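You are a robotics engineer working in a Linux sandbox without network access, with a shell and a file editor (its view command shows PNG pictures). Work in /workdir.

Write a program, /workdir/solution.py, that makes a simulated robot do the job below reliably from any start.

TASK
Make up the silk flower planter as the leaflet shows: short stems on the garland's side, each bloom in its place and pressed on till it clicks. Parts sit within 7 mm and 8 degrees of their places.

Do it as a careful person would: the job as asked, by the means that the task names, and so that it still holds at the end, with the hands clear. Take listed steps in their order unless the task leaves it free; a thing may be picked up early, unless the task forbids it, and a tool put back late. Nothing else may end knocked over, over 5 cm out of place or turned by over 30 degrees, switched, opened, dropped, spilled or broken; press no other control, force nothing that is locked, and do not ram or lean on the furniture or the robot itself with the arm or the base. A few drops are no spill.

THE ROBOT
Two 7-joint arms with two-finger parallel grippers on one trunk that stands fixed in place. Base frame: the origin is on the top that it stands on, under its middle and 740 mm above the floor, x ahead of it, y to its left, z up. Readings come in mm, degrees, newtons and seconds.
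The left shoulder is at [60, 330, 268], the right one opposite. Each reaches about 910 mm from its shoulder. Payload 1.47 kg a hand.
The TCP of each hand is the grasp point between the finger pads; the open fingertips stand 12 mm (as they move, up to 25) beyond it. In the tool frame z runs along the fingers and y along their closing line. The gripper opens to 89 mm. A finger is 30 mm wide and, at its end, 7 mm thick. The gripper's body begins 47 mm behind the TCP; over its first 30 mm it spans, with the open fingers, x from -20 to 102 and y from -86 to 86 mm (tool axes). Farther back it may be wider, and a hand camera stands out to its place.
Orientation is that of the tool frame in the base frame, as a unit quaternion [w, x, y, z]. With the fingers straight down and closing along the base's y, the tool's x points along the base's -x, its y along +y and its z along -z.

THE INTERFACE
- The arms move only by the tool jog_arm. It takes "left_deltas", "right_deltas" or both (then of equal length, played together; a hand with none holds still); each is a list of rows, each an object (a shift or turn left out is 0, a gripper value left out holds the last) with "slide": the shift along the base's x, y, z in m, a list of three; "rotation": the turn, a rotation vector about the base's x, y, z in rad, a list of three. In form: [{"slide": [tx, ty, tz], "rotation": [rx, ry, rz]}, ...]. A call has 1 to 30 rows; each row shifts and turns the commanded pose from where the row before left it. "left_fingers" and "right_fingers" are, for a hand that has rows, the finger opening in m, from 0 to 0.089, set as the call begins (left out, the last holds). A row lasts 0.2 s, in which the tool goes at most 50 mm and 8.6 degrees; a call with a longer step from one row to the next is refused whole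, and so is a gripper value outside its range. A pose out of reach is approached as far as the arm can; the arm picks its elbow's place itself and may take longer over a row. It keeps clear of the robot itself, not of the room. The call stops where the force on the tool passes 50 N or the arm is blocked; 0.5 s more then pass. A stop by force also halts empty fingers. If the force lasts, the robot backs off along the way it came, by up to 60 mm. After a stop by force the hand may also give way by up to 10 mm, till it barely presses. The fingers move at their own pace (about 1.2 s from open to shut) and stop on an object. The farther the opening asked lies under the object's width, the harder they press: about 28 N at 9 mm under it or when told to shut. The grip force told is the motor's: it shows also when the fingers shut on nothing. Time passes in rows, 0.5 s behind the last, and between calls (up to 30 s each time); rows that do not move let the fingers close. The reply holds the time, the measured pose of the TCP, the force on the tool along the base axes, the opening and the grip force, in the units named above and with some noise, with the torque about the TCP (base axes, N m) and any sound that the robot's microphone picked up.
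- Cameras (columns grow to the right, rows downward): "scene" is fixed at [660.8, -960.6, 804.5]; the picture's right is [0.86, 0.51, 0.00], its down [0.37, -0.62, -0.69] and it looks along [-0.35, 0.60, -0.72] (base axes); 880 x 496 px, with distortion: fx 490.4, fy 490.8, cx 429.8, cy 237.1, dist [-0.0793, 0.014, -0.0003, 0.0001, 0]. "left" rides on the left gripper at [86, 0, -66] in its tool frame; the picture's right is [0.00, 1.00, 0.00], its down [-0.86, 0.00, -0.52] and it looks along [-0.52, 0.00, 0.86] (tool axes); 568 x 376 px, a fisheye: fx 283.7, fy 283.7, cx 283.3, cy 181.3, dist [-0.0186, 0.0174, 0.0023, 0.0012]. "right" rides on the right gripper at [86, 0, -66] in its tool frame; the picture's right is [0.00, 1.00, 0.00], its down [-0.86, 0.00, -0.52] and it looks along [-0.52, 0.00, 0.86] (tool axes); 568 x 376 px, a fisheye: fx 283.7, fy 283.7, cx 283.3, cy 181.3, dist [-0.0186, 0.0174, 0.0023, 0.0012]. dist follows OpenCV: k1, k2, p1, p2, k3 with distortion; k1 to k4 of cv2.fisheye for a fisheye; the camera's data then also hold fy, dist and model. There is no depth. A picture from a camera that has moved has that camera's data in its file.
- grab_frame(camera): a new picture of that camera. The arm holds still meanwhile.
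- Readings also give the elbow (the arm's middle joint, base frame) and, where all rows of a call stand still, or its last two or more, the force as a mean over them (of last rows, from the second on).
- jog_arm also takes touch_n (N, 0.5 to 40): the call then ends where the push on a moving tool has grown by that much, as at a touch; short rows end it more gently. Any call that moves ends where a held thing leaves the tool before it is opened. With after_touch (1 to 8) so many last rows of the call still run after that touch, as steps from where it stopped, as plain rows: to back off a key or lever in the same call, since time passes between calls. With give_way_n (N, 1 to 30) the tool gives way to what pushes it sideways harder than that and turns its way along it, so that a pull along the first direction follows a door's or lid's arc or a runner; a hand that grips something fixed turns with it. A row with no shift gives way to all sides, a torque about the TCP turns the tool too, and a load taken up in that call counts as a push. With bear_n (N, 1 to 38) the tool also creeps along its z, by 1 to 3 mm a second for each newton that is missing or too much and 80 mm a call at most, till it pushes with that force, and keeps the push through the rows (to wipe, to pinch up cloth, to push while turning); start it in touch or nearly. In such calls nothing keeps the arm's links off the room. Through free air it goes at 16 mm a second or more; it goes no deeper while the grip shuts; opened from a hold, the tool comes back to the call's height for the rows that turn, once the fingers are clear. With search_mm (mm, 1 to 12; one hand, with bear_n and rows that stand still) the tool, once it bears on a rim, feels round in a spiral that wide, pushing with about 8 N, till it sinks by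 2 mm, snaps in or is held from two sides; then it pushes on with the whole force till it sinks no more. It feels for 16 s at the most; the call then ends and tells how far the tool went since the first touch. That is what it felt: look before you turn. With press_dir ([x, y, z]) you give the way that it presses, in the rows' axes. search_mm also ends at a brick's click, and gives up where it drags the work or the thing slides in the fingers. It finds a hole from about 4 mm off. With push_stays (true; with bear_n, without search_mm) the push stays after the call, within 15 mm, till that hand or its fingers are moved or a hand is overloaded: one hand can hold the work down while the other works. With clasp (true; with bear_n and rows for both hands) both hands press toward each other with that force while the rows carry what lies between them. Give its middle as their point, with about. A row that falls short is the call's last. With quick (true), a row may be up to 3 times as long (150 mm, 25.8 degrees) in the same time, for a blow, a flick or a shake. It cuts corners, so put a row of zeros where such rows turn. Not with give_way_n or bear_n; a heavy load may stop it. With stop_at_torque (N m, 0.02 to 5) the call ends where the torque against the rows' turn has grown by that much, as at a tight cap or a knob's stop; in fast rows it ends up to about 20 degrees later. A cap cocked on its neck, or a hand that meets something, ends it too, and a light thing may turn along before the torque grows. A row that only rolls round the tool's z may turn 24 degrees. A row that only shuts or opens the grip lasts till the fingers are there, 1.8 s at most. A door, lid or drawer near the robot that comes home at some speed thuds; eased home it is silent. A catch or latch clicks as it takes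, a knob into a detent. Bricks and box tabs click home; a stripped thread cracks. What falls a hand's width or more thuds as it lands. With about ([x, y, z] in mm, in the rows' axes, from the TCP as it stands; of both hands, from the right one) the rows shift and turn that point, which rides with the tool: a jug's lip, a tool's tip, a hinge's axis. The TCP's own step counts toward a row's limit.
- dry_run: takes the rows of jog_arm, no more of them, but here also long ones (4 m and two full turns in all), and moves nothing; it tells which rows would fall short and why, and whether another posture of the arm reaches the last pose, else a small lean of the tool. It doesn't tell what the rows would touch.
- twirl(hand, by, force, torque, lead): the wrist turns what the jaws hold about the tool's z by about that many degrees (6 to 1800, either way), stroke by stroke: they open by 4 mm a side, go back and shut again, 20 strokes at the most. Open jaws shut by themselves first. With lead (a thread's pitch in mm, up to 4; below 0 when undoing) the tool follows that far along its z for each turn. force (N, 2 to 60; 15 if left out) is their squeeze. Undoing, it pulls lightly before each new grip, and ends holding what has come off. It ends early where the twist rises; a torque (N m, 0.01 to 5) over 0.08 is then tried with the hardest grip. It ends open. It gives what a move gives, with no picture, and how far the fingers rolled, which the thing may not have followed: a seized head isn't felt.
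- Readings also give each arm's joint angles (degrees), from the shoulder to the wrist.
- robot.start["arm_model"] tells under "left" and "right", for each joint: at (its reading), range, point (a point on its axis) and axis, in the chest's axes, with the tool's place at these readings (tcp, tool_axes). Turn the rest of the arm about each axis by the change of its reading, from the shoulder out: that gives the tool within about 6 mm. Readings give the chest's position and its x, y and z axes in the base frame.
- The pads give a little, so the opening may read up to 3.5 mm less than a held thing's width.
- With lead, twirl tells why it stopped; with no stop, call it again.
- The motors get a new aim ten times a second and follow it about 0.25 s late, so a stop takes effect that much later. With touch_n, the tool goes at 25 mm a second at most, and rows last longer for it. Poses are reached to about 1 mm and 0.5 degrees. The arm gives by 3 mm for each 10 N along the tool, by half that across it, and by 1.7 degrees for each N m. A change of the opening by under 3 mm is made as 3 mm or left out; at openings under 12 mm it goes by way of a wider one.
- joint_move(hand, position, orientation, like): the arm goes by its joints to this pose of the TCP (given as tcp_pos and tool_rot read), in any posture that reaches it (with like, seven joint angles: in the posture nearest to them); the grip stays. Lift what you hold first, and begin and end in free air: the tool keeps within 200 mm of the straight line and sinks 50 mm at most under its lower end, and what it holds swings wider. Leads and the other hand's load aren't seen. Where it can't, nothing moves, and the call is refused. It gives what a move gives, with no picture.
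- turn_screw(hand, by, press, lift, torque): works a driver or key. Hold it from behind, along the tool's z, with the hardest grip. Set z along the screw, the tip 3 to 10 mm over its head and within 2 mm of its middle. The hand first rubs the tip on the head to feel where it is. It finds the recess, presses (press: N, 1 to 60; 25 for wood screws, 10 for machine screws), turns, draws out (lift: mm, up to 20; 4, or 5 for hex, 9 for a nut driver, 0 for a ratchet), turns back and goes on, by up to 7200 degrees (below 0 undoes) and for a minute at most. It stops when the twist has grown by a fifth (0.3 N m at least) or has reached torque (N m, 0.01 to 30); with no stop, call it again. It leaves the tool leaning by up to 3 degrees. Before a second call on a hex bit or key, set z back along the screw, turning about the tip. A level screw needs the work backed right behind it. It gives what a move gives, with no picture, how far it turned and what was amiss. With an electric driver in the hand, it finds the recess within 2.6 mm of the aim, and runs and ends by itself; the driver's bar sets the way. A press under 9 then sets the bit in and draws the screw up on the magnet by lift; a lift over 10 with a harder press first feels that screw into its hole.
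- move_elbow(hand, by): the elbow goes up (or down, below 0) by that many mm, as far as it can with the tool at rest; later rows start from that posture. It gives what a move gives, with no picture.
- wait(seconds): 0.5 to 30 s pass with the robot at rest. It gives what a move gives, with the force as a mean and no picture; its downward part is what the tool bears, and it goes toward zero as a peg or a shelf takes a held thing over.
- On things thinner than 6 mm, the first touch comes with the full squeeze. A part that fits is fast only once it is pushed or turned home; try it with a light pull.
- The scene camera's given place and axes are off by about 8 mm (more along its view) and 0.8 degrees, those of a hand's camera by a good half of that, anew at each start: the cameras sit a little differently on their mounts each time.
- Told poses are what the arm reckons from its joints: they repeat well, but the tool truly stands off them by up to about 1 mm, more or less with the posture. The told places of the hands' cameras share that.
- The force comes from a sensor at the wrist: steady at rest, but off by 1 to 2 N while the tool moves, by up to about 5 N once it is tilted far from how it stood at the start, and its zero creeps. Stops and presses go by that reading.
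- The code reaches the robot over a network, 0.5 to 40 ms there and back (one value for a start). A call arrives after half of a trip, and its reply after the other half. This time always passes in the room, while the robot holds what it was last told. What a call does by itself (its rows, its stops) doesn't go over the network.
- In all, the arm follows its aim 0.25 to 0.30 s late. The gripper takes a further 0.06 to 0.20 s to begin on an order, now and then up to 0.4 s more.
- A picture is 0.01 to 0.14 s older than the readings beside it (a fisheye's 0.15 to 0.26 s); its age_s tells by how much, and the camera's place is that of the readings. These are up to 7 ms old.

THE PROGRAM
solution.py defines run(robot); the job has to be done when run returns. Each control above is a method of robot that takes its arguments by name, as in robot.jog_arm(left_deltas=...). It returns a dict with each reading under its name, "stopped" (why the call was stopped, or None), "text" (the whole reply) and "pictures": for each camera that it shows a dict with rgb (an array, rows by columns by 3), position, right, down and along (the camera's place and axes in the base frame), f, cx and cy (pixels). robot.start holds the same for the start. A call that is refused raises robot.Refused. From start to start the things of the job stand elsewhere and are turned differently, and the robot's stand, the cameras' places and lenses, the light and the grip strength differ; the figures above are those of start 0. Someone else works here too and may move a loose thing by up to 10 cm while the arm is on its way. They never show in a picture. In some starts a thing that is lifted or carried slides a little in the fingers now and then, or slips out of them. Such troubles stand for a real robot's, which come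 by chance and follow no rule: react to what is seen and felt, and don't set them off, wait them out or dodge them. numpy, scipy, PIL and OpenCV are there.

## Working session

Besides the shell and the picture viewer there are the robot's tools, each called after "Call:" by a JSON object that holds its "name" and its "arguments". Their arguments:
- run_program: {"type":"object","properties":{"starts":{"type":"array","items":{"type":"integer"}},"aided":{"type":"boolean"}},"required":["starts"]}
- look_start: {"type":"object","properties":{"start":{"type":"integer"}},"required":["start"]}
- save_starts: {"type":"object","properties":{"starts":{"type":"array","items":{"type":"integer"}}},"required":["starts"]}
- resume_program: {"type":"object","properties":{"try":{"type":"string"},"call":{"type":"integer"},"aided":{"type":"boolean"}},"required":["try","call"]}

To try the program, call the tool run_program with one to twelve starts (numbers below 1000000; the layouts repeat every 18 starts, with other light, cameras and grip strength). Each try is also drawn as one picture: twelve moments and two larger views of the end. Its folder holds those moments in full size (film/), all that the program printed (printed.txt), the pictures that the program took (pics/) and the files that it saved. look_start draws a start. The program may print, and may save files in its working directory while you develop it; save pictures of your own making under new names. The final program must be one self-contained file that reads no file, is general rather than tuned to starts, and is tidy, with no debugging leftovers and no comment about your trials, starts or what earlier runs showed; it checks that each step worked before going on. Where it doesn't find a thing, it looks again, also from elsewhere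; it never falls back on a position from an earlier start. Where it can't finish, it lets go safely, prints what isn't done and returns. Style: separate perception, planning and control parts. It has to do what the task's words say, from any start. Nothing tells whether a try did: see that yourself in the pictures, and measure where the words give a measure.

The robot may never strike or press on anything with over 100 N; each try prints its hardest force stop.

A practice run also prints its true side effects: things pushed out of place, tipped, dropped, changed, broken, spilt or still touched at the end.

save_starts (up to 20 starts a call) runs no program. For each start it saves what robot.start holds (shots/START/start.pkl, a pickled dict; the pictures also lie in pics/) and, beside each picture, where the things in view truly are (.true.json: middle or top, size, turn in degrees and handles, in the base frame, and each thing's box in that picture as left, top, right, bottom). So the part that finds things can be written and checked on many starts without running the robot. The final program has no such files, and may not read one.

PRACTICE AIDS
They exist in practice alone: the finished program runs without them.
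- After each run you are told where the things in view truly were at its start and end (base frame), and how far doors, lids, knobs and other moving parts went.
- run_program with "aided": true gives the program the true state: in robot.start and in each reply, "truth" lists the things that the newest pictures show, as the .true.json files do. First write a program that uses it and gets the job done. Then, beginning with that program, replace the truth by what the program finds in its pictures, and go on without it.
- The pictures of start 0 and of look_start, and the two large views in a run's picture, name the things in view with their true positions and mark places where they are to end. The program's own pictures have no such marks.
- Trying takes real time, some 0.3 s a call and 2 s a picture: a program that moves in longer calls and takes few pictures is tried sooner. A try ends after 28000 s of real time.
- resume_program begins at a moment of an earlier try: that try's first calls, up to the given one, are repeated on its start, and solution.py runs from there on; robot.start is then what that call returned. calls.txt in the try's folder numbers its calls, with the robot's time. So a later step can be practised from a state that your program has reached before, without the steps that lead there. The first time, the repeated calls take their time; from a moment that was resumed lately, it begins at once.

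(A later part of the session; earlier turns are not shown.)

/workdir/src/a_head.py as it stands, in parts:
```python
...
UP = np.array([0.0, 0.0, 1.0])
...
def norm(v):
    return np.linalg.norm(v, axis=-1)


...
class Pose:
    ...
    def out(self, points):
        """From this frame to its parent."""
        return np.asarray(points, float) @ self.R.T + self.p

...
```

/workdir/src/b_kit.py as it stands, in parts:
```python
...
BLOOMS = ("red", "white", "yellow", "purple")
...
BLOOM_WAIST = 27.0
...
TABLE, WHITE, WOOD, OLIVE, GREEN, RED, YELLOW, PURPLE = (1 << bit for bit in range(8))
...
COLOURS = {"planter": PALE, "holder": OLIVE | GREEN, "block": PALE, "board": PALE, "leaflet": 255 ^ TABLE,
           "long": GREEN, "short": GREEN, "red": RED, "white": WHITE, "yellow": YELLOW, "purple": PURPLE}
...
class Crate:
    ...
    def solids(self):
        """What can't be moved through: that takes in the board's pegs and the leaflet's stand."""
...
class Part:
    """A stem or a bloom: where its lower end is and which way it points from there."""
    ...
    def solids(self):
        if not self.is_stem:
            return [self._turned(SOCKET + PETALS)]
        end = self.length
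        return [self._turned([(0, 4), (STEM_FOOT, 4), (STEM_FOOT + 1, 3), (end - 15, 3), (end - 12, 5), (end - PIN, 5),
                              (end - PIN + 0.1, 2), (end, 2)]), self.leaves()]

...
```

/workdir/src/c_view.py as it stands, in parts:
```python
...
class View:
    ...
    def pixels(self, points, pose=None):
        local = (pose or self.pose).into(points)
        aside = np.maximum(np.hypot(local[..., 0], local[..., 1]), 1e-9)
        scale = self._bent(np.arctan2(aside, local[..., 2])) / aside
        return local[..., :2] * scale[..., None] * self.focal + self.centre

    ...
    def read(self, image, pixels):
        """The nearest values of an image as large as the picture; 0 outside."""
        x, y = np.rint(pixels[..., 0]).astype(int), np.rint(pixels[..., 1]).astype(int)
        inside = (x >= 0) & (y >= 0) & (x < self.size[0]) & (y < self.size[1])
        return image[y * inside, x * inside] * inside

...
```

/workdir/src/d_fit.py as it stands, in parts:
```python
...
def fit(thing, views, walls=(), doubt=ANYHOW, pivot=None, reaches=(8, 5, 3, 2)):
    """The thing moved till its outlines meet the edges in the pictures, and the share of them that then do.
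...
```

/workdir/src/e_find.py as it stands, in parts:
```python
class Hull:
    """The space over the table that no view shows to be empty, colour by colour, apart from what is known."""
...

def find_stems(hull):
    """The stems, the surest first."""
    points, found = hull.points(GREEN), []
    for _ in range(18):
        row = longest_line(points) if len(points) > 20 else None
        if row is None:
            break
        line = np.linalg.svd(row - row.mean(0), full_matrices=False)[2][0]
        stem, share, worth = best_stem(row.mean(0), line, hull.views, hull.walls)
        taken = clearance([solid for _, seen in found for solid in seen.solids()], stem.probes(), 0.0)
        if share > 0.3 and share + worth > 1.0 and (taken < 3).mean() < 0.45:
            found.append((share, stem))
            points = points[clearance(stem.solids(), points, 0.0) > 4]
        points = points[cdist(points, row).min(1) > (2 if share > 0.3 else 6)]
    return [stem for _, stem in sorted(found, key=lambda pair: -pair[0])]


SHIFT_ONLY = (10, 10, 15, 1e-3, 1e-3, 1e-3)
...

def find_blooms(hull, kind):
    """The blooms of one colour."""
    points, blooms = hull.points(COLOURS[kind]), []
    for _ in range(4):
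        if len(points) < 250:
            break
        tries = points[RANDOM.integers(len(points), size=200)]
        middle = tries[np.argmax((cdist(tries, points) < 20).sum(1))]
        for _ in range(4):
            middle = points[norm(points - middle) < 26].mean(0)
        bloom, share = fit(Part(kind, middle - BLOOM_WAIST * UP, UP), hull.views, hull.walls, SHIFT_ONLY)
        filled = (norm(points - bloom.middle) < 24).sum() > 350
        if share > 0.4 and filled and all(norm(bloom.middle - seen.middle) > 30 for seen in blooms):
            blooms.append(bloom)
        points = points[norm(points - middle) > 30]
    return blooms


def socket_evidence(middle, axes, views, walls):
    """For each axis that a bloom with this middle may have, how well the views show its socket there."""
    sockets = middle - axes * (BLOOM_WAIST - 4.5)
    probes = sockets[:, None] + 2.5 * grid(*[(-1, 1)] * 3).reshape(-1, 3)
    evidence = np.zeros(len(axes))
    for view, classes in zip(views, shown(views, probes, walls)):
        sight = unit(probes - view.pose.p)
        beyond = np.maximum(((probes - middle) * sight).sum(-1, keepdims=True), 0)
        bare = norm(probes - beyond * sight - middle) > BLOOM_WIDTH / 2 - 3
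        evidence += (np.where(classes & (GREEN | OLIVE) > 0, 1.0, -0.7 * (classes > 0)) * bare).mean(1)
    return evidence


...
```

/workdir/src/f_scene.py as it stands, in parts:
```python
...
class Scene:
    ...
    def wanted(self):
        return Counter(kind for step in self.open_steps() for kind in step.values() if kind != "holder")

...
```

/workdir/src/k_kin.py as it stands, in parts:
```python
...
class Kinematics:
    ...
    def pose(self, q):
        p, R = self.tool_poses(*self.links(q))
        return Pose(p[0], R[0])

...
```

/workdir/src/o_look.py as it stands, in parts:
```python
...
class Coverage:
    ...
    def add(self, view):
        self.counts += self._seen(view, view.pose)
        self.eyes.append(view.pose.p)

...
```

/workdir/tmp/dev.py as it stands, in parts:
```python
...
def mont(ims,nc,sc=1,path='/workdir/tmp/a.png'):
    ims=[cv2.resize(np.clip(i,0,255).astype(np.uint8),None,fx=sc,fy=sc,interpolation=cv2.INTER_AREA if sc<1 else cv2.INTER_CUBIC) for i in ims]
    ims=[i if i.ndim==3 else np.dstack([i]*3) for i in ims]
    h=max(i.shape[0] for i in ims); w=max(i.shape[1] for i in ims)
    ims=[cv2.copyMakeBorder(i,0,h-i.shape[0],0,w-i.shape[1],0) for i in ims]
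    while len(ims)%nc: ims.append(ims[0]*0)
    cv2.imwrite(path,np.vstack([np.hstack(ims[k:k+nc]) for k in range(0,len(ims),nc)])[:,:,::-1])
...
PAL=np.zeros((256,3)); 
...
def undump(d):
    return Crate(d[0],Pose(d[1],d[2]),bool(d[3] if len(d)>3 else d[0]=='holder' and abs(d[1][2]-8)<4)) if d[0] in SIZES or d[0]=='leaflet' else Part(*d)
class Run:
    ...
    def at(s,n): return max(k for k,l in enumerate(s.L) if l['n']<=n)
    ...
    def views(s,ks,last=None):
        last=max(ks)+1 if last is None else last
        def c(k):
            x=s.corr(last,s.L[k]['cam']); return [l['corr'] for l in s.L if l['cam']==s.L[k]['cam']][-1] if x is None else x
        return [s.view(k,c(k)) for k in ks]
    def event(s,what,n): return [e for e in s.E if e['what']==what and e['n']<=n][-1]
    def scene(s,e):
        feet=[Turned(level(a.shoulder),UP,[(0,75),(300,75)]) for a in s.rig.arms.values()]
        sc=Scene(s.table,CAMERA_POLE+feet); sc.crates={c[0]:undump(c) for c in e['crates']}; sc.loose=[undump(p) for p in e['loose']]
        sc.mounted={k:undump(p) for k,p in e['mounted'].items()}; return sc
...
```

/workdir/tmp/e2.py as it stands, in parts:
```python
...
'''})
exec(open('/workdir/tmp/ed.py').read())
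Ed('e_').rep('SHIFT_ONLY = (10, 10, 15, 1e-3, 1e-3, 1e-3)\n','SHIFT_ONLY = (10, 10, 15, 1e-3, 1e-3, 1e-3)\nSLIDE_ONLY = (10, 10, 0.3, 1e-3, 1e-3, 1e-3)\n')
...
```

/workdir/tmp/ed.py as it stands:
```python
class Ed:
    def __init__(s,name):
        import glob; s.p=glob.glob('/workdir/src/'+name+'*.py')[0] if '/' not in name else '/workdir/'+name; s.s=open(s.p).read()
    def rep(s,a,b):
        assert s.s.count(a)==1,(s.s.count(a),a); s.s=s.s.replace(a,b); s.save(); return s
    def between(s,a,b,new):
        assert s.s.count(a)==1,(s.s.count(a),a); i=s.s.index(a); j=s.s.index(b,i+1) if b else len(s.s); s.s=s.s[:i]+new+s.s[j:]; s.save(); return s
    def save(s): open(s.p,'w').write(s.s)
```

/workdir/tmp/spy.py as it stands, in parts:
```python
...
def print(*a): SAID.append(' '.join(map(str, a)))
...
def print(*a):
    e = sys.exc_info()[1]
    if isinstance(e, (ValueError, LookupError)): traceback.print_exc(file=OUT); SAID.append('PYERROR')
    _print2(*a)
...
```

View /workdir/tmp/a.png

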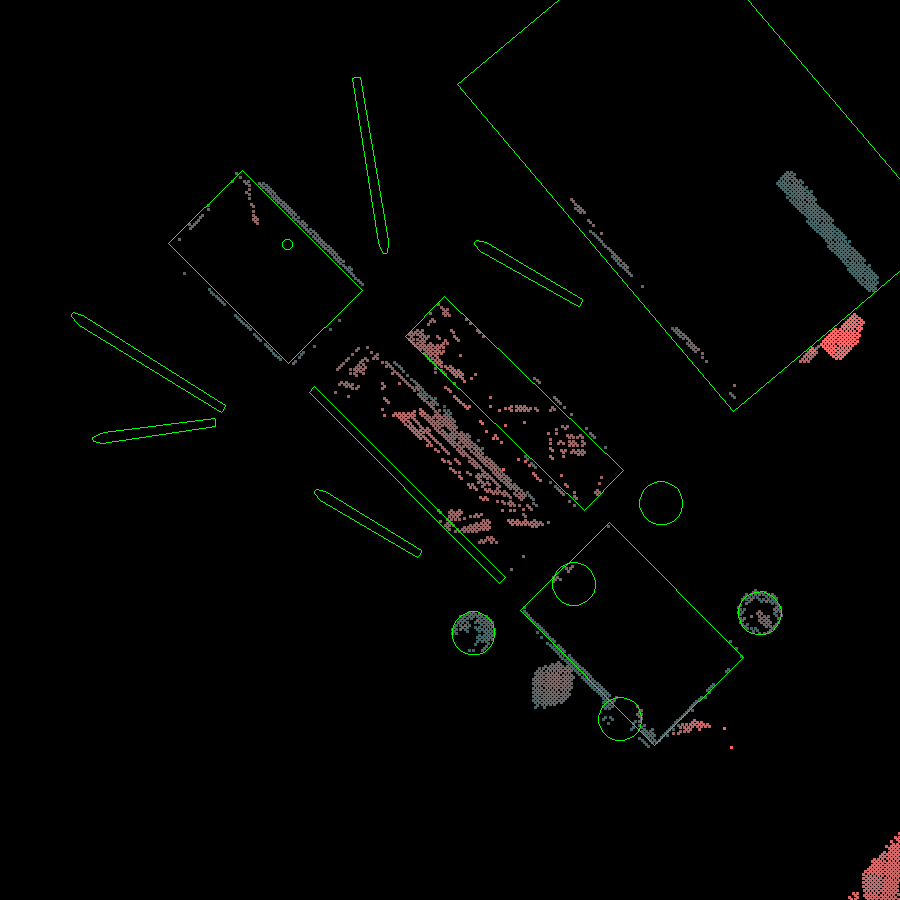

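```bash
cd /workdir; cat runs/038_start106/printed.txt; echo; cat runs/038_start99/printed.txt | head -8; cat tmp/v3.py; ls runs/*/data.pkl | wc -l; grep -n "\.room(q\|arm.room" src/*.py
```

```text
Trouble: the red bloom has shifted in the hand.
Trouble: the red bloom can't be brought to its place as it is held.
Trouble: not found: white.
Trouble: not found: white.
Trouble: the red bloom can't be brought to its place as it is held.
Trouble: not found: white.
Trouble: the red bloom can't be brought to its place as it is held.
Trouble: the red bloom can't be brought to its place as it is held.
Trouble: not found: white.
Trouble: the red bloom can't be brought to its place as it is held.
Trouble: not found: white.
Trouble: the red bloom can't be brought to its place as it is held.
Trouble: the red bloom can't be brought to its place as it is held.
Trouble: not found: white.
Trouble: the red bloom can't be brought to its place as it is held.
The hand stays where it is: the red bloom can't be brought to its place as it is held.
Not done: red, white, red, yellow, purple, yellow.

Trouble: the left arm finds no free way.
Trouble: no free place is found to look from.
Trouble: the left arm finds no free way.
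Trouble: no free place is found to look from.
Trouble: the left arm finds no free way.
Trouble: no free place is found to look from.
Trouble: the left arm finds no free way.
Trouble: the left arm finds no free way.
exec(open('/workdir/tmp/dev.py').read())
from multiprocessing import Pool
def one(f):
    nm=f.split('/')[-2]; R=Run(nm); out=[]; log=open(f.replace('data.pkl','log.txt')).read()
    for k,l in enumerate(R.L):
        if l['load'] and l['load'][0] in BLOOMS and l['tag'] in('press_bloom','bring','put_loads_aside'):
            if l['tag']=='press_bloom' and R.L[k+1]['tag']=='press_bloom': continue
            v=R.view(k); b=v.bare(); seen=study_load(v.load,v) or v.load
            out.append(dict(run=nm,n=l['n'],k=k,tag=l['tag'],load=dump_(v.load),seen=dump_(seen)))
            p=seen.placed(v.tool); pr=p.at(np.array([1.5,3,4.5]))[:,None]+3*heading(np.arange(0,360,45.))@p.frames()[0].R.T
            pr=pr.reshape(-1,3); px=b.pixels(pr); hull=cv2.convexHull(b.pixels(p.pieces()[0][0].corners()).astype(np.float32))
            bare=np.array([cv2.pointPolygonTest(hull,tuple(map(float,x)),True)<0 for x in px]); c=b.read(b.classes,px)
            out[-1].update(bare=bare.sum(),yes=((c&(GREEN|OLIVE)>0)&bare).sum(),no=((c&(GREEN|OLIVE)==0)&(c>0)&bare).sum(),ev=socket_evidence(p.middle,p.axis[None],[b],())[0])
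    return out
def dump_(p): return (p.kind,p.foot,p.axis)
fs=sorted(glob.glob('/workdir/runs/03[2-9]_*/data.pkl'))
with Pool(os.cpu_count()) as P: out=sum(P.map(one,fs),[])
pickle.dump(out,open('/workdir/tmp/loads.pkl','wb'))
sl=lambda d: np.degrees(np.arctan2(-d[2][0],-d[2][2]))
print(len(out))
for lo,hi in ((-90,0),(0,17),(17,26),(26,34),(34,41),(41,50),(50,180)):
    o=[x for x in out if lo<=sl(x['seen'])<hi]
    if o: print(lo,hi,len(o),'ev',np.percentile([x['ev'] for x in o],[0,5,50]),'yes',np.percentile([x['yes'] for x in o],[0,5,50]))
for x in out:
    if x['ev']<0.6 or x['yes']<12 or sl(x['seen'])<17: print(x['run'],x['n'],x['tag'],x['load'][0],'slant %.0f -> %.0f'%(sl(x['load']),sl(x['seen'])),'skew %.2f'%x['seen'][2][1],x['bare'],x['yes'],x['no'],round(x['ev'],2))
93
src/m_world.py:89:                 3 * (arm.room(q) - self.JOINT_GAP)]
```

```bash
cd /workdir; sed -n 120,200p runs/039_start106/log.txt | grep -v " stock " | cut -c1-220 | head -70; ls runs/*/data.pkl | sed 's/runs.//; s/.data.pkl//' | tr '\n' ' '
```

```text
[476  748s c112] PLAN left red [80.3 80.  28.3] -> [271.8 183.7 222.1] mount True cost 10+37+4 open 62
[483  757s c113] restudy red moved [-0.4  0.  -1. ] err mid [ 0.9 -1.   0.3] foot [ 2.  -6.1 -0.4] tip [-0.2  4.1  1. ] lean 0.0/15
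[488  766s c115]    jog 9 [86.  77.1 39. ] F [-0.8  0.3  0.2] w 61.6 0.1  
[489  768s c115]    jog 1 [86.  77.1 39.1] F [-1.2  0.2  0.9] w 44.8 25.2  
[491  773s c115] picked left red [79.9 80.  27.3] -> [271.8 183.7 222.1] mount True cost 20+28+5 open 62 w 44.8
[498  779s c115] load dfoot [0.4 0.8 0.3] dang 2.3 | err mid [ 1.1  0.1 -1. ] foot [  0.8 -14.   -2.9] tip [ 1.3 14.2  0.9] lean 26.6/37
[498  779s c115] stem 5 err mid [ 4.5 -3.1  1.4] foot [ 4.1 -2.8  1.4] tip [ 4.9 -3.4  1.4] lean 1.7/2
[502  785s c115] load dfoot [-10.3  -1.1  -0.2] dang 22.8 | err mid [-0.4 -0.2  0.5] foot [-6.  -2.3  1.4] tip [ 5.1  1.9 -0.3] lean 22.5/15
[502  785s c116] stem 5 err mid [ 4.6 -3.1  1.5] foot [ 4.3 -2.9  1.4] tip [ 4.8 -3.4  1.5] lean 1.8/2
[502  785s c116] TROUBLE the red bloom has shifted in the hand ['run', 'advance', 'put_home', 'press_bloom', 'aim']
[505  789s c116] load dfoot [-0.  -0.7  0.4] dang 1.7 | err mid [-1.4  0.5  0. ] foot [-6.5 -1.5  0.7] tip [ 3.8  2.5 -0.6] lean 22.1/16
[510  796s c116] load dfoot [ 0.1 -0.6  0.2] dang 1.3 | err mid [ 1.2  2.1 -0.3] foot [-1.6 -0.8 -0.7] tip [4.  5.  0.1] lean 1.3/12
[554  861s c125] REFUSED joint_move it found no way there; nothing moved [ 46. -49.   0.  98.   0.  63. -99.] [ 81.8 -14.5 -15.  102.9  12.2  83.1 -98.3]
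[631  980s c167] TROUBLE not found: white ['_run_code', '<module>', 'run', 'run', 'survey']
[753 1192s c231] TROUBLE not found: white ['_run_code', '<module>', 'run', 'run', 'survey']
[798 1269s c244] REFUSED joint_move it found no way there; nothing moved [-32. -35. -20.  46.   9. 168. -61.] [ -58.3  -17.7  -23.5   58.8  -15.1  101.5 -103.7]
[799 1270s c244] REFUSED joint_move it found no way there; nothing moved [-32. -35. -20.  46.   9. 168. -61.] [-44.9 -26.6 -21.3  52.5  -2.9 134.2 -81.9]
[800 1271s c244] REFUSED joint_move it found no way there; nothing moved [-32. -35. -20.  46.   9. 168. -61.] [-43.3 -29.8 -20.8  48.9   5.  151.1 -75.1]
[801 1272s c244] REFUSED joint_move it found no way there; nothing moved [-32. -35. -20.  46.   9. 168. -61.] [-33.9 -33.4 -19.4  47.7   6.  159.  -64.5]
[877 1396s c288] TROUBLE not found: white ['_run_code', '<module>', 'run', 'run', 'survey']
[988 1567s c340] TROUBLE not found: white ['_run_code', '<module>', 'run', 'run', 'survey']
[1112 1784s c403] TROUBLE not found: white ['_run_code', '<module>', 'run', 'run', 'survey']
[1154 1849s c416] PLAN left white [114.  148.   28.1] -> [335.4 241.5 221.8] mount True cost 0+6+5 open 62
[1160 1867s c417] restudy white moved [-0.2 -0.4 -1. ] err mid [-0.2 -0.4  0.1] foot [-0.2 -0.4  0.1] tip [-0.2 -0.4  0.1] lean 0.0/0
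[1165 1875s c417]    jog 9 [120.6 140.8  35.2] F [-1.6  0.5 -1.5] w 62.0 0.2  
[1166 1877s c417]    jog 1 [120.6 140.7  35.3] F [-1.8  0.4 -0.7] w 44.0 24.3  
[1168 1881s c417] picked left white [113.8 147.6  27.1] -> [335.4 241.5 221.8] mount True cost 0+3+5 open 62 w 44.0
[1175 1888s c418] load dfoot [-0.  -0.1 -0.4] dang 0.5 | err mid [-0.2  0.8  0.8] foot [-3.9 -3.2  0.8] tip [3.6 4.8 0.9] lean 8.6/9
[1175 1888s c418] stem 3 err mid [ 1.2 -4.3  0.3] foot [ 1.1 -4.7  0.3] tip [ 1.3 -3.9  0.3] lean 0.3/0
[1179 1893s c418] load dfoot [ 0.1 -0.4 -0.2] dang 0.6 | err mid [-0.4 -0.1  1.1] foot [-0.3  0.2  1.1] tip [-0.6 -0.4  1.1] lean 0.9/0
[1179 1893s c418] stem 3 err mid [ 1.2 -4.1  0.4] foot [ 1.1 -4.4  0.4] tip [ 1.3 -3.8  0.4] lean 0.2/0
[1180 1894s c418]    jog 1 [344.6 239.7 243.3] F [-2.   0.8 -1. ] w 44.0 24.6  
[1181 1897s c418]    jog 9 [344.9 239.5 232.2] F [-1.2  0.5 -0.8] w 44.0 23.8  
[1182 1898s c418]    jog 1 [345.  239.5 231.7] F [-1.5  0.6  0.3] w 44.0 23.8  
[1183 1898s c418]    jog 1 [346.  239.3 231.5] F [-1.1  0.8  3.4] w 44.0 24.5  
[1184 1899s c418]    jog 1 [345.4 240.1 231.3] F [-1.1  0.9  6.4] w 44.0 24.1  
[1185 1900s c418]    jog 1 [345.9 239.5 231. ] F [-1.3  0.9  8.5] w 44.0 23.6  
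[1186 1900s c418]    jog 1 [345.3 238.6 231. ] F [-1.8  1.  11.1] w 44.0 24.7  
[1187 1901s c418]    jog 1 [345.  239.3 230.9] F [-1.5  0.8 13.5] w 44.0 24.1  
[1188 1902s c418]    jog 1 [345.6 239.4 230.8] F [-1.5  0.9 16. ] w 44.0 23.8  
[1189 1903s c418]    jog 1 [344.7 239.6 230.2] F [-1.1  1.7 16.2] w 44.0 23.4  ['heard: snap']
[1190 1904s c418]    jog 1 [345.2 239.8 230.6] F [-1.   1.9  0.7] w 44.0 24.3  
[1192 1908s c419] PLAN left red [ 116.2 -159.4   28.3] -> [272.2 184.4 221.9] mount True cost 0+9+6 open 62
[1201 1918s c419] restudy red moved [ 0.1 -0.6 -1.2] err mid [0.3 1.  0.1] foot [0.3 1.  0.1] tip [0.3 1.  0.1] lean 0.0/0
[1206 1925s c420]    jog 9 [ 126.1 -159.6   34.6] F [-1.7  0.9 -0.7] w 61.6 0.1  
[1207 1927s c420]    jog 1 [ 126.1 -159.7   34.7] F [-1.7  0.8 -0.6] w 43.2 23.1  
[1209 1931s c420] picked left red [ 116.3 -160.    27.1] -> [272.2 184.4 221.9] mount True cost 0+5+5 open 62 w 43.2
[1216 1938s c420] load dfoot [ 0.2 -0.4 -0. ] dang 1.0 | err mid [-0.2  0.6  0.6] foot [-4.7 -3.7  0.6] tip [4.3 4.8 0.6] lean 8.8/9
[1216 1938s c420] stem 5 err mid [ 4.  -1.9  1.2] foot [ 4.7 -2.2  1.3] tip [ 3.2 -1.6  1.2] lean 1.5/1
[1220 1943s c420] load dfoot [-0.   0.2 -0.1] dang 0.6 | err mid [-0.4  0.7  1. ] foot [-0.7  0.4  1. ] tip [-0.2  1.   1. ] lean 0.6/1
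[1220 1943s c420] stem 5 err mid [ 4.  -1.7  1.1] foot [ 4.7 -2.   1.2] tip [ 3.2 -1.5  1.1] lean 1.5/1
[1221 1944s c420]    jog 1 [281.  180.  242.2] F [-1.4  0.8 -0.6] w 43.2 23.1  
[1222 1947s c420]    jog 8 [281.9 180.2 232.4] F [-1.5  0.7 -0.8] w 43.2 23.0  
[1223 1947s c420]    jog 1 [281.8 180.2 231.5] F [-1.8  1.1 -0.2] w 43.2 23.4  
[1224 1948s c420]    jog 1 [282.2 180.  231.3] F [-1.7  0.4  1.9] w 43.2 23.6  
[1225 1949s c420]    jog 1 [283.2 179.5 231.3] F [-1.7  0.6  4. ] w 43.2 22.7  
[1226 1950s c420]    jog 1 [282.8 179.6 230.9] F [-1.6  0.7  6.8] w 43.2 23.1  
[1227 1950s c420]    jog 1 [282.2 180.9 230.5] F [-0.7  0.3  8.9] w 43.2 23.1  
[1228 1951s c420]    jog 1 [282.3 179.7 230.2] F [-1.3  0.6 11.4] w 43.2 23.4  
[1229 1952s c420]    jog 1 [282.1 179.6 230. ] F [-1.7  0.7 14. ] w 43.2 23.2  
014_start0 014_start7 015_start12 015_start13 015_start14 015_start5 015_start7 015_start9 016_start0 016_start1 016_start5 018_start0 018_start1 018_start3 018_start9 020_start10 020_start13 020_start2 020_start4 020_start6 020_start9 021_start18 021_start19 021_start21 021_start23 021_start25 021_start26 021_start29 021_start30 021_start32 021_start33 021_start34 021_start35 022_start23 024_start23 025_start36 025_start37 025_start38 025_start39 025_start40 025_start41 025_start42 025_start43 025_start44 025_start45 025_start46 025_start47 029_start40 030_start43 031_start43 032_start48 032_start49 032_start50 032_start51 032_start52 032_start53 032_start54 032_start55 032_start56 032_start57 032_start58 032_start59 033_start60 033_start61 033_start62 033_start63 033_start64 033_start65 033_start66 033_start67 033_start68 033_start69 033_start70 033_start71 034_start67 036_start63 036_start70 036_start81 036_start82 037_start84 037_start85 037_start86 037_start87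 037_start88 037_start89 037_start90 037_start91 037_start92 037_start93 037_start94 037_start95 039_start106 039_start99 
```

```bash
cd /workdir; cat > tmp/e1.py <<'E'
exec(open('/workdir/tmp/ed.py').read())
# --- bloom finder
Ed('e_').between('def find_blooms(hull, kind):','def socket_evidence','''def lumps(points, step):
    """Places where the points lie thick with few round about, the most marked first."""
    cells = ((points - points.min(0)) / step).astype(int)
    counts = np.zeros(cells.max(0) + 1)
    np.add.at(counts, tuple(cells.T), 1)
    inner, outer = (ndimage.uniform_filter(counts, size, mode="constant") for size in (3, 9))
    worth = inner - 1.3 * outer
    peaks = np.argwhere((worth == ndimage.maximum_filter(worth, 3)) & (worth > 4))
    return points.min(0) + (peaks[np.argsort(-worth[tuple(peaks.T)])] + 0.5) * step


def find_blooms(hull, kind):
    """The blooms of one colour, the surest first."""
    points, found, tried = hull.points(COLOURS[kind]), [], []
    for middle in lumps(points, hull.COARSE) if len(points) else []:
        if len(tried) == 8 or any(norm(middle - place) < 28 for place in tried):
            continue
        for _ in range(3):
            middle = points[norm(points - middle) < 24].mean(0)
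        tried.append(middle)
        bloom, share = fit(Part(kind, middle - BLOOM_WAIST * UP, UP), hull.views, hull.walls, SHIFT_ONLY)
        filled = (norm(points - bloom.middle) < 24).sum() > 350
        if share > 0.4 and filled and all(norm(bloom.middle - seen.middle) > 30 for _, seen in found):
            found.append((share, bloom))
    return surest_first(found)


''')
Ed('e_').rep('''    return [stem for _, stem in sorted(found, key=lambda pair: -pair[0])]
''','''    return surest_first(found)
''').rep('''def find_stems(hull):''','''def surest_first(found):
    return [part for _, part in sorted(found, key=lambda pair: -pair[0])]


def find_stems(hull):''')
E
python3 tmp/e1.py
cat > tmp/w2.py <<'E'
exec(open('/workdir/tmp/dev.py').read())
new_find=find_blooms
s=open('/workdir/src_bak10/e_find.py').read(); exec(s[s.index('def find_blooms'):s.index('def socket_evidence')].replace('def find_blooms','def old_find'))
from multiprocessing import Pool
def one(f):
    nm=f.split('/')[-2]; R=Run(nm); out=[]
    es=[e for e in R.E if e['what']=='stock']
    for e in es[:5]:
        V=R.views(e['views']); sc=R.scene(e)
        standing=[solid for key in sc.mounted for solid in sc.standing(*key).solids()]
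        hull=Hull(V,sc.table,sc.crates.values(),sc.fixtures+standing); pts={}
        orig=hull.points
        def cached(c):
            if c not in pts: pts[c]=orig(c)
            return pts[c]
        hull.points=cached
        for kind in BLOOMS:
            a=old_find(hull,kind); b=new_find(hull,kind); want=sc.wanted()[kind]
            same=len(a)==len(b) and all(min(norm(p.middle-q.middle) for q in b)<4 for p in a)
            if not same or len(b)!=want: out.append(f"{nm} {e['n']} {len(V)}v {kind} want {want} pts {len(cached(COLOURS[kind]))} old {[p.middle.round().tolist() for p in a]} new {[p.middle.round().tolist() for p in b]}")
    print('\n'.join(out+[nm+' done']),flush=True)
fs=sorted(glob.glob('/workdir/runs/03[2-9]_*/data.pkl'))[::-1]
with Pool(2) as P: P.map(one,fs,chunksize=1)
E
OMP_NUM_THREADS=1 timeout 570 python3 tmp/w2.py > tmp/w2.out 2>&1; grep -v done tmp/w2.out; grep -c done tmp/w2.out
```

```text
039_start106 48 13v white want 1 pts 62185 old [] new [[114.0, 148.0, 27.0]]
039_start106 66 18v white want 1 pts 86319 old [] new [[114.0, 148.0, 27.0]]
039_start106 96 25v white want 1 pts 76261 old [] new [[114.0, 148.0, 27.0]]
039_start106 128 31v white want 1 pts 59683 old [] new [[114.0, 148.0, 27.0]]
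039_start106 553 10v white want 1 pts 60943 old [] new [[114.0, 148.0, 27.0]]
037_start89 51 13v yellow want 2 pts 2475 old [[385.0, 53.0, 27.0]] new [[385.0, 53.0, 27.0]]
037_start89 254 10v yellow want 2 pts 2643 old [[384.0, 53.0, 27.0]] new [[384.0, 53.0, 27.0]]
037_start89 424 10v yellow want 2 pts 2277 old [[385.0, 53.0, 27.0]] new [[385.0, 53.0, 27.0]]
037_start89 610 10v yellow want 2 pts 2358 old [[385.0, 52.0, 27.0]] new [[385.0, 52.0, 27.0]]
034_start67 361 10v yellow want 1 pts 452 old [] new []
033_start70 441 10v red want 2 pts 1729 old [[167.0, 225.0, 27.0]] new [[167.0, 225.0, 27.0]]
033_start67 355 1v red want 2 pts 0 old [] new []
033_start67 355 1v white want 1 pts 0 old [] new []
033_start67 355 1v yellow want 2 pts 0 old [] new []
033_start67 355 1v purple want 1 pts 0 old [] new []
033_start67 362 1v red want 2 pts 0 old [] new []
033_start67 362 1v white want 1 pts 0 old [] new []
033_start67 362 1v yellow want 2 pts 0 old [] new []
033_start67 362 1v purple want 1 pts 0 old [] new []
033_start67 369 1v red want 2 pts 0 old [] new []
033_start67 369 1v white want 1 pts 0 old [] new []
033_start67 369 1v yellow want 2 pts 0 old [] new []
033_start67 369 1v purple want 1 pts 0 old [] new []
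033_start67 376 1v red want 2 pts 0 old [] new []
033_start67 376 1v white want 1 pts 0 old [] new []
033_start67 376 1v yellow want 2 pts 0 old [] new []
033_start67 376 1v purple want 1 pts 0 old [] new []
032_start58 50 13v white want 1 pts 24960 old [] new [[92.0, -46.0, 27.0]]
032_start58 530 10v white want 1 pts 2617 old [] new []
032_start56 653 10v yellow want 1 pts 445 old [] new []
032_start54 127 10v red want 2 pts 1464 old [[653.0, -571.0, 38.0]] new [[653.0, -571.0, 38.0]]
032_start54 127 10v yellow want 2 pts 1791 old [[532.0, -377.0, 35.0]] new [[532.0, -377.0, 35.0]]
032_start54 147 15v yellow want 2 pts 1743 old [[532.0, -377.0, 35.0]] new [[532.0, -377.0, 35.0]]
43
```

```bash
cd /workdir; cat > tmp/w3.py <<'E'
exec(open('/workdir/tmp/dev.py').read())
ims=[]
for nm,n,kind in (('037_start89',254,'yellow'),('032_start58',530,'white'),('033_start70',441,'red'),('032_start54',127,'yellow'),('032_start56',653,'yellow')):
    R=Run(nm); e=R.event('stock',n); V=R.views(e['views']); sc=R.scene(e)
    later=[x for x in R.E if x['what']=='plan' and x['n']>=n][0]
    have=[p.middle for p in sc.loose if p.kind==kind]
    miss=[undump(p).middle for p in later['loose'] if p[0]==kind and all(norm(undump(p).middle-h)>20 for h in have)]
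    print(nm,kind,miss)
    if not miss: continue
    at=miss[0]; row=[]
    for v in V:
        px=v.pixels(at)
        if not (0<px[0]<568 and 0<px[1]<376): continue
        x,y=px.astype(int); h=40
        def crop(im): 
            im=cv2.copyMakeBorder(im,h,h,h,h,0); return im[y:y+2*h,x:x+2*h]
        row+=[crop(np.clip(v.rgb*1.3,0,255)),crop(PAL[v.classes])]; print('   ',v.number,round(norm(v.pose.p-at)),end='')
    print()
    row=(row+[np.zeros((80,80,3))]*10)[:10]; ims+=row
    hull=Hull(V,sc.table,sc.crates.values(),sc.fixtures); P=hull.points(COLOURS[kind]); print('  near',(norm(P-at)<24).sum(), fit(Part(kind,at-27*UP,UP),V,hull.walls,SHIFT_ONLY)[1])
mont(ims,10,1.7)
E
python3 tmp/w3.py
```

```text
037_start89 yellow []
032_start58 white [array([ 134.39, -138.16,   27.  ])]
    97 589    98 670    99 559    100 810    101 498    102 547    103 755    104 880    105 565    106 672
  near 0 0.0
033_start70 red [array([281.13, -91.62,  27.  ])]
    82 566    83 474    84 481    85 532    86 492    87 762    89 520    90 765    91 485
  near 0 0.0
032_start54 yellow [array([ 550.9 , -591.25,   27.74])]
    24 553    25 526    26 854    27 744    28 708    29 463    30 649    31 798    32 764    33 501
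  near 41 0.0
032_start56 yellow [array([ 420.25, -500.94,   27.  ])]
    116 688    117 488    118 603    119 789    120 474    121 658    122 738    123 542
  near 0 0.0
```

View /workdir/tmp/a.png

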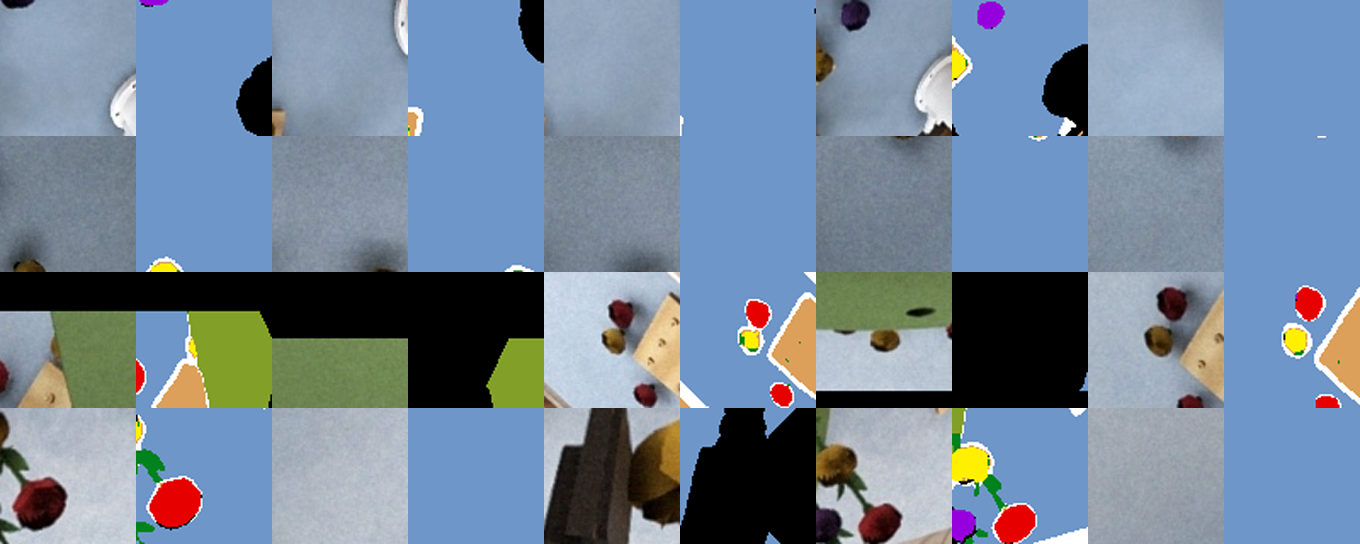

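```bash
cd /workdir; grep -n "stock\|TROUBLE\|PLAN.*yellow" runs/037_start89/log.txt | cut -c1-150; cat > tmp/w4.py <<'E'
exec(open('/workdir/tmp/dev.py').read())
R=Run('037_start89')
es=[e for e in R.E if e['what']=='stock']
ys=[[undump(p) for p in e['loose'] if p[0]=='yellow'] for e in es]
at=[p for y in ys for p in y if norm(p.middle-[385,53,27])>30][0]; print(at.middle,at.lean); at=at.middle
ims=[]
for e in es[:1]+[R.event('stock',254)]:
    V=R.views(e['views']); sc=R.scene(e); row=[]
    for v in V:
        px=v.pixels(at)
        if not (0<px[0]<568 and 0<px[1]<376) or norm(v.pose.p-at)>640: continue
        x,y=px.astype(int); h=40
        def crop(im): 
            im=cv2.copyMakeBorder(im,h,h,h,h,0); return im[y:y+2*h,x:x+2*h]
        row+=[crop(np.clip(v.rgb*1.3,0,255)),crop(PAL[v.classes])]; print('   ',v.number,round(norm(v.pose.p-at)),end='')
    ims+=(row+[np.zeros((80,80,3))]*20)[:20]
    hull=Hull(V,sc.table,sc.crates.values(),sc.fixtures); P=hull.points(YELLOW); print('  near',(norm(P-at)<24).sum(), fit(Part('yellow',at-27*UP,UP),V,hull.walls,SHIFT_ONLY)[1])
mont(ims,10,1.7)
E
python3 tmp/w4.py
```

```text
2:[ 51   70s c 16] stock 13 views; unseen [] | holder[416,191,31] leaflet[552,56,132] planter[336,252,26] block[533,435,18] board[165,68,5] long[584,3
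50:[213  349s c 35] TROUBLE the left arm was stopped: stopped in row 4 (left hand): the held thing left the tool; the commanded pose is now the measur
51:[254  406s c 46] stock 10 views; unseen [] | holder[336,253,38] leaflet[552,56,132] planter[336,252,26] block[533,435,18] board[165,68,5] long[410,
90:[371  604s c 63] TROUBLE the short stem sticks 8 mm above its place ['run', 'advance', 'put_home', 'plant_stem', 'sink']
94:[424  677s c 72] stock 10 views; unseen [] | holder[335,252,39] leaflet[552,56,132] planter[336,253,26] block[533,435,18] board[166,68,5] short[676
95:[431  692s c 73] TROUBLE no stem is seen standing in hole 2 ['run', 'advance', 'check_stem', 'check_hole']
96:[473  752s c 84] stock 10 views; unseen [] | holder[335,252,39] leaflet[552,56,132] planter[336,252,26] block[533,435,18] board[165,68,5] short[488
123:[570  940s c125] TROUBLE the red bloom is no longer where it was seen ['run', 'advance', 'pick', 'confirm']
124:[610  991s c137] stock 10 views; unseen [] | holder[336,252,38] leaflet[552,56,132] planter[336,252,26] block[533,435,18] board[166,68,5] red[122,
187:[738 1170s c145] PLAN left yellow [127.1 176.9  28.8] -> [396.2 341.4 165.6] mount True cost 0+5+11 open 62
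234:[846 1318s c158] PLAN right yellow [384.7  52.2  26.6] -> [282.1 216.2 165.8] mount True cost 32+5+77 open 62
[128.35 176.89  28.66] 0.0
    2 504    3 562    4 474    5 594    6 432    8 448    11 543    12 514  near 1052 0.33408071748878926
    48 562    49 504    50 474    51 595    52 433    54 501    55 448  near 1051 0.3452054794520548
```

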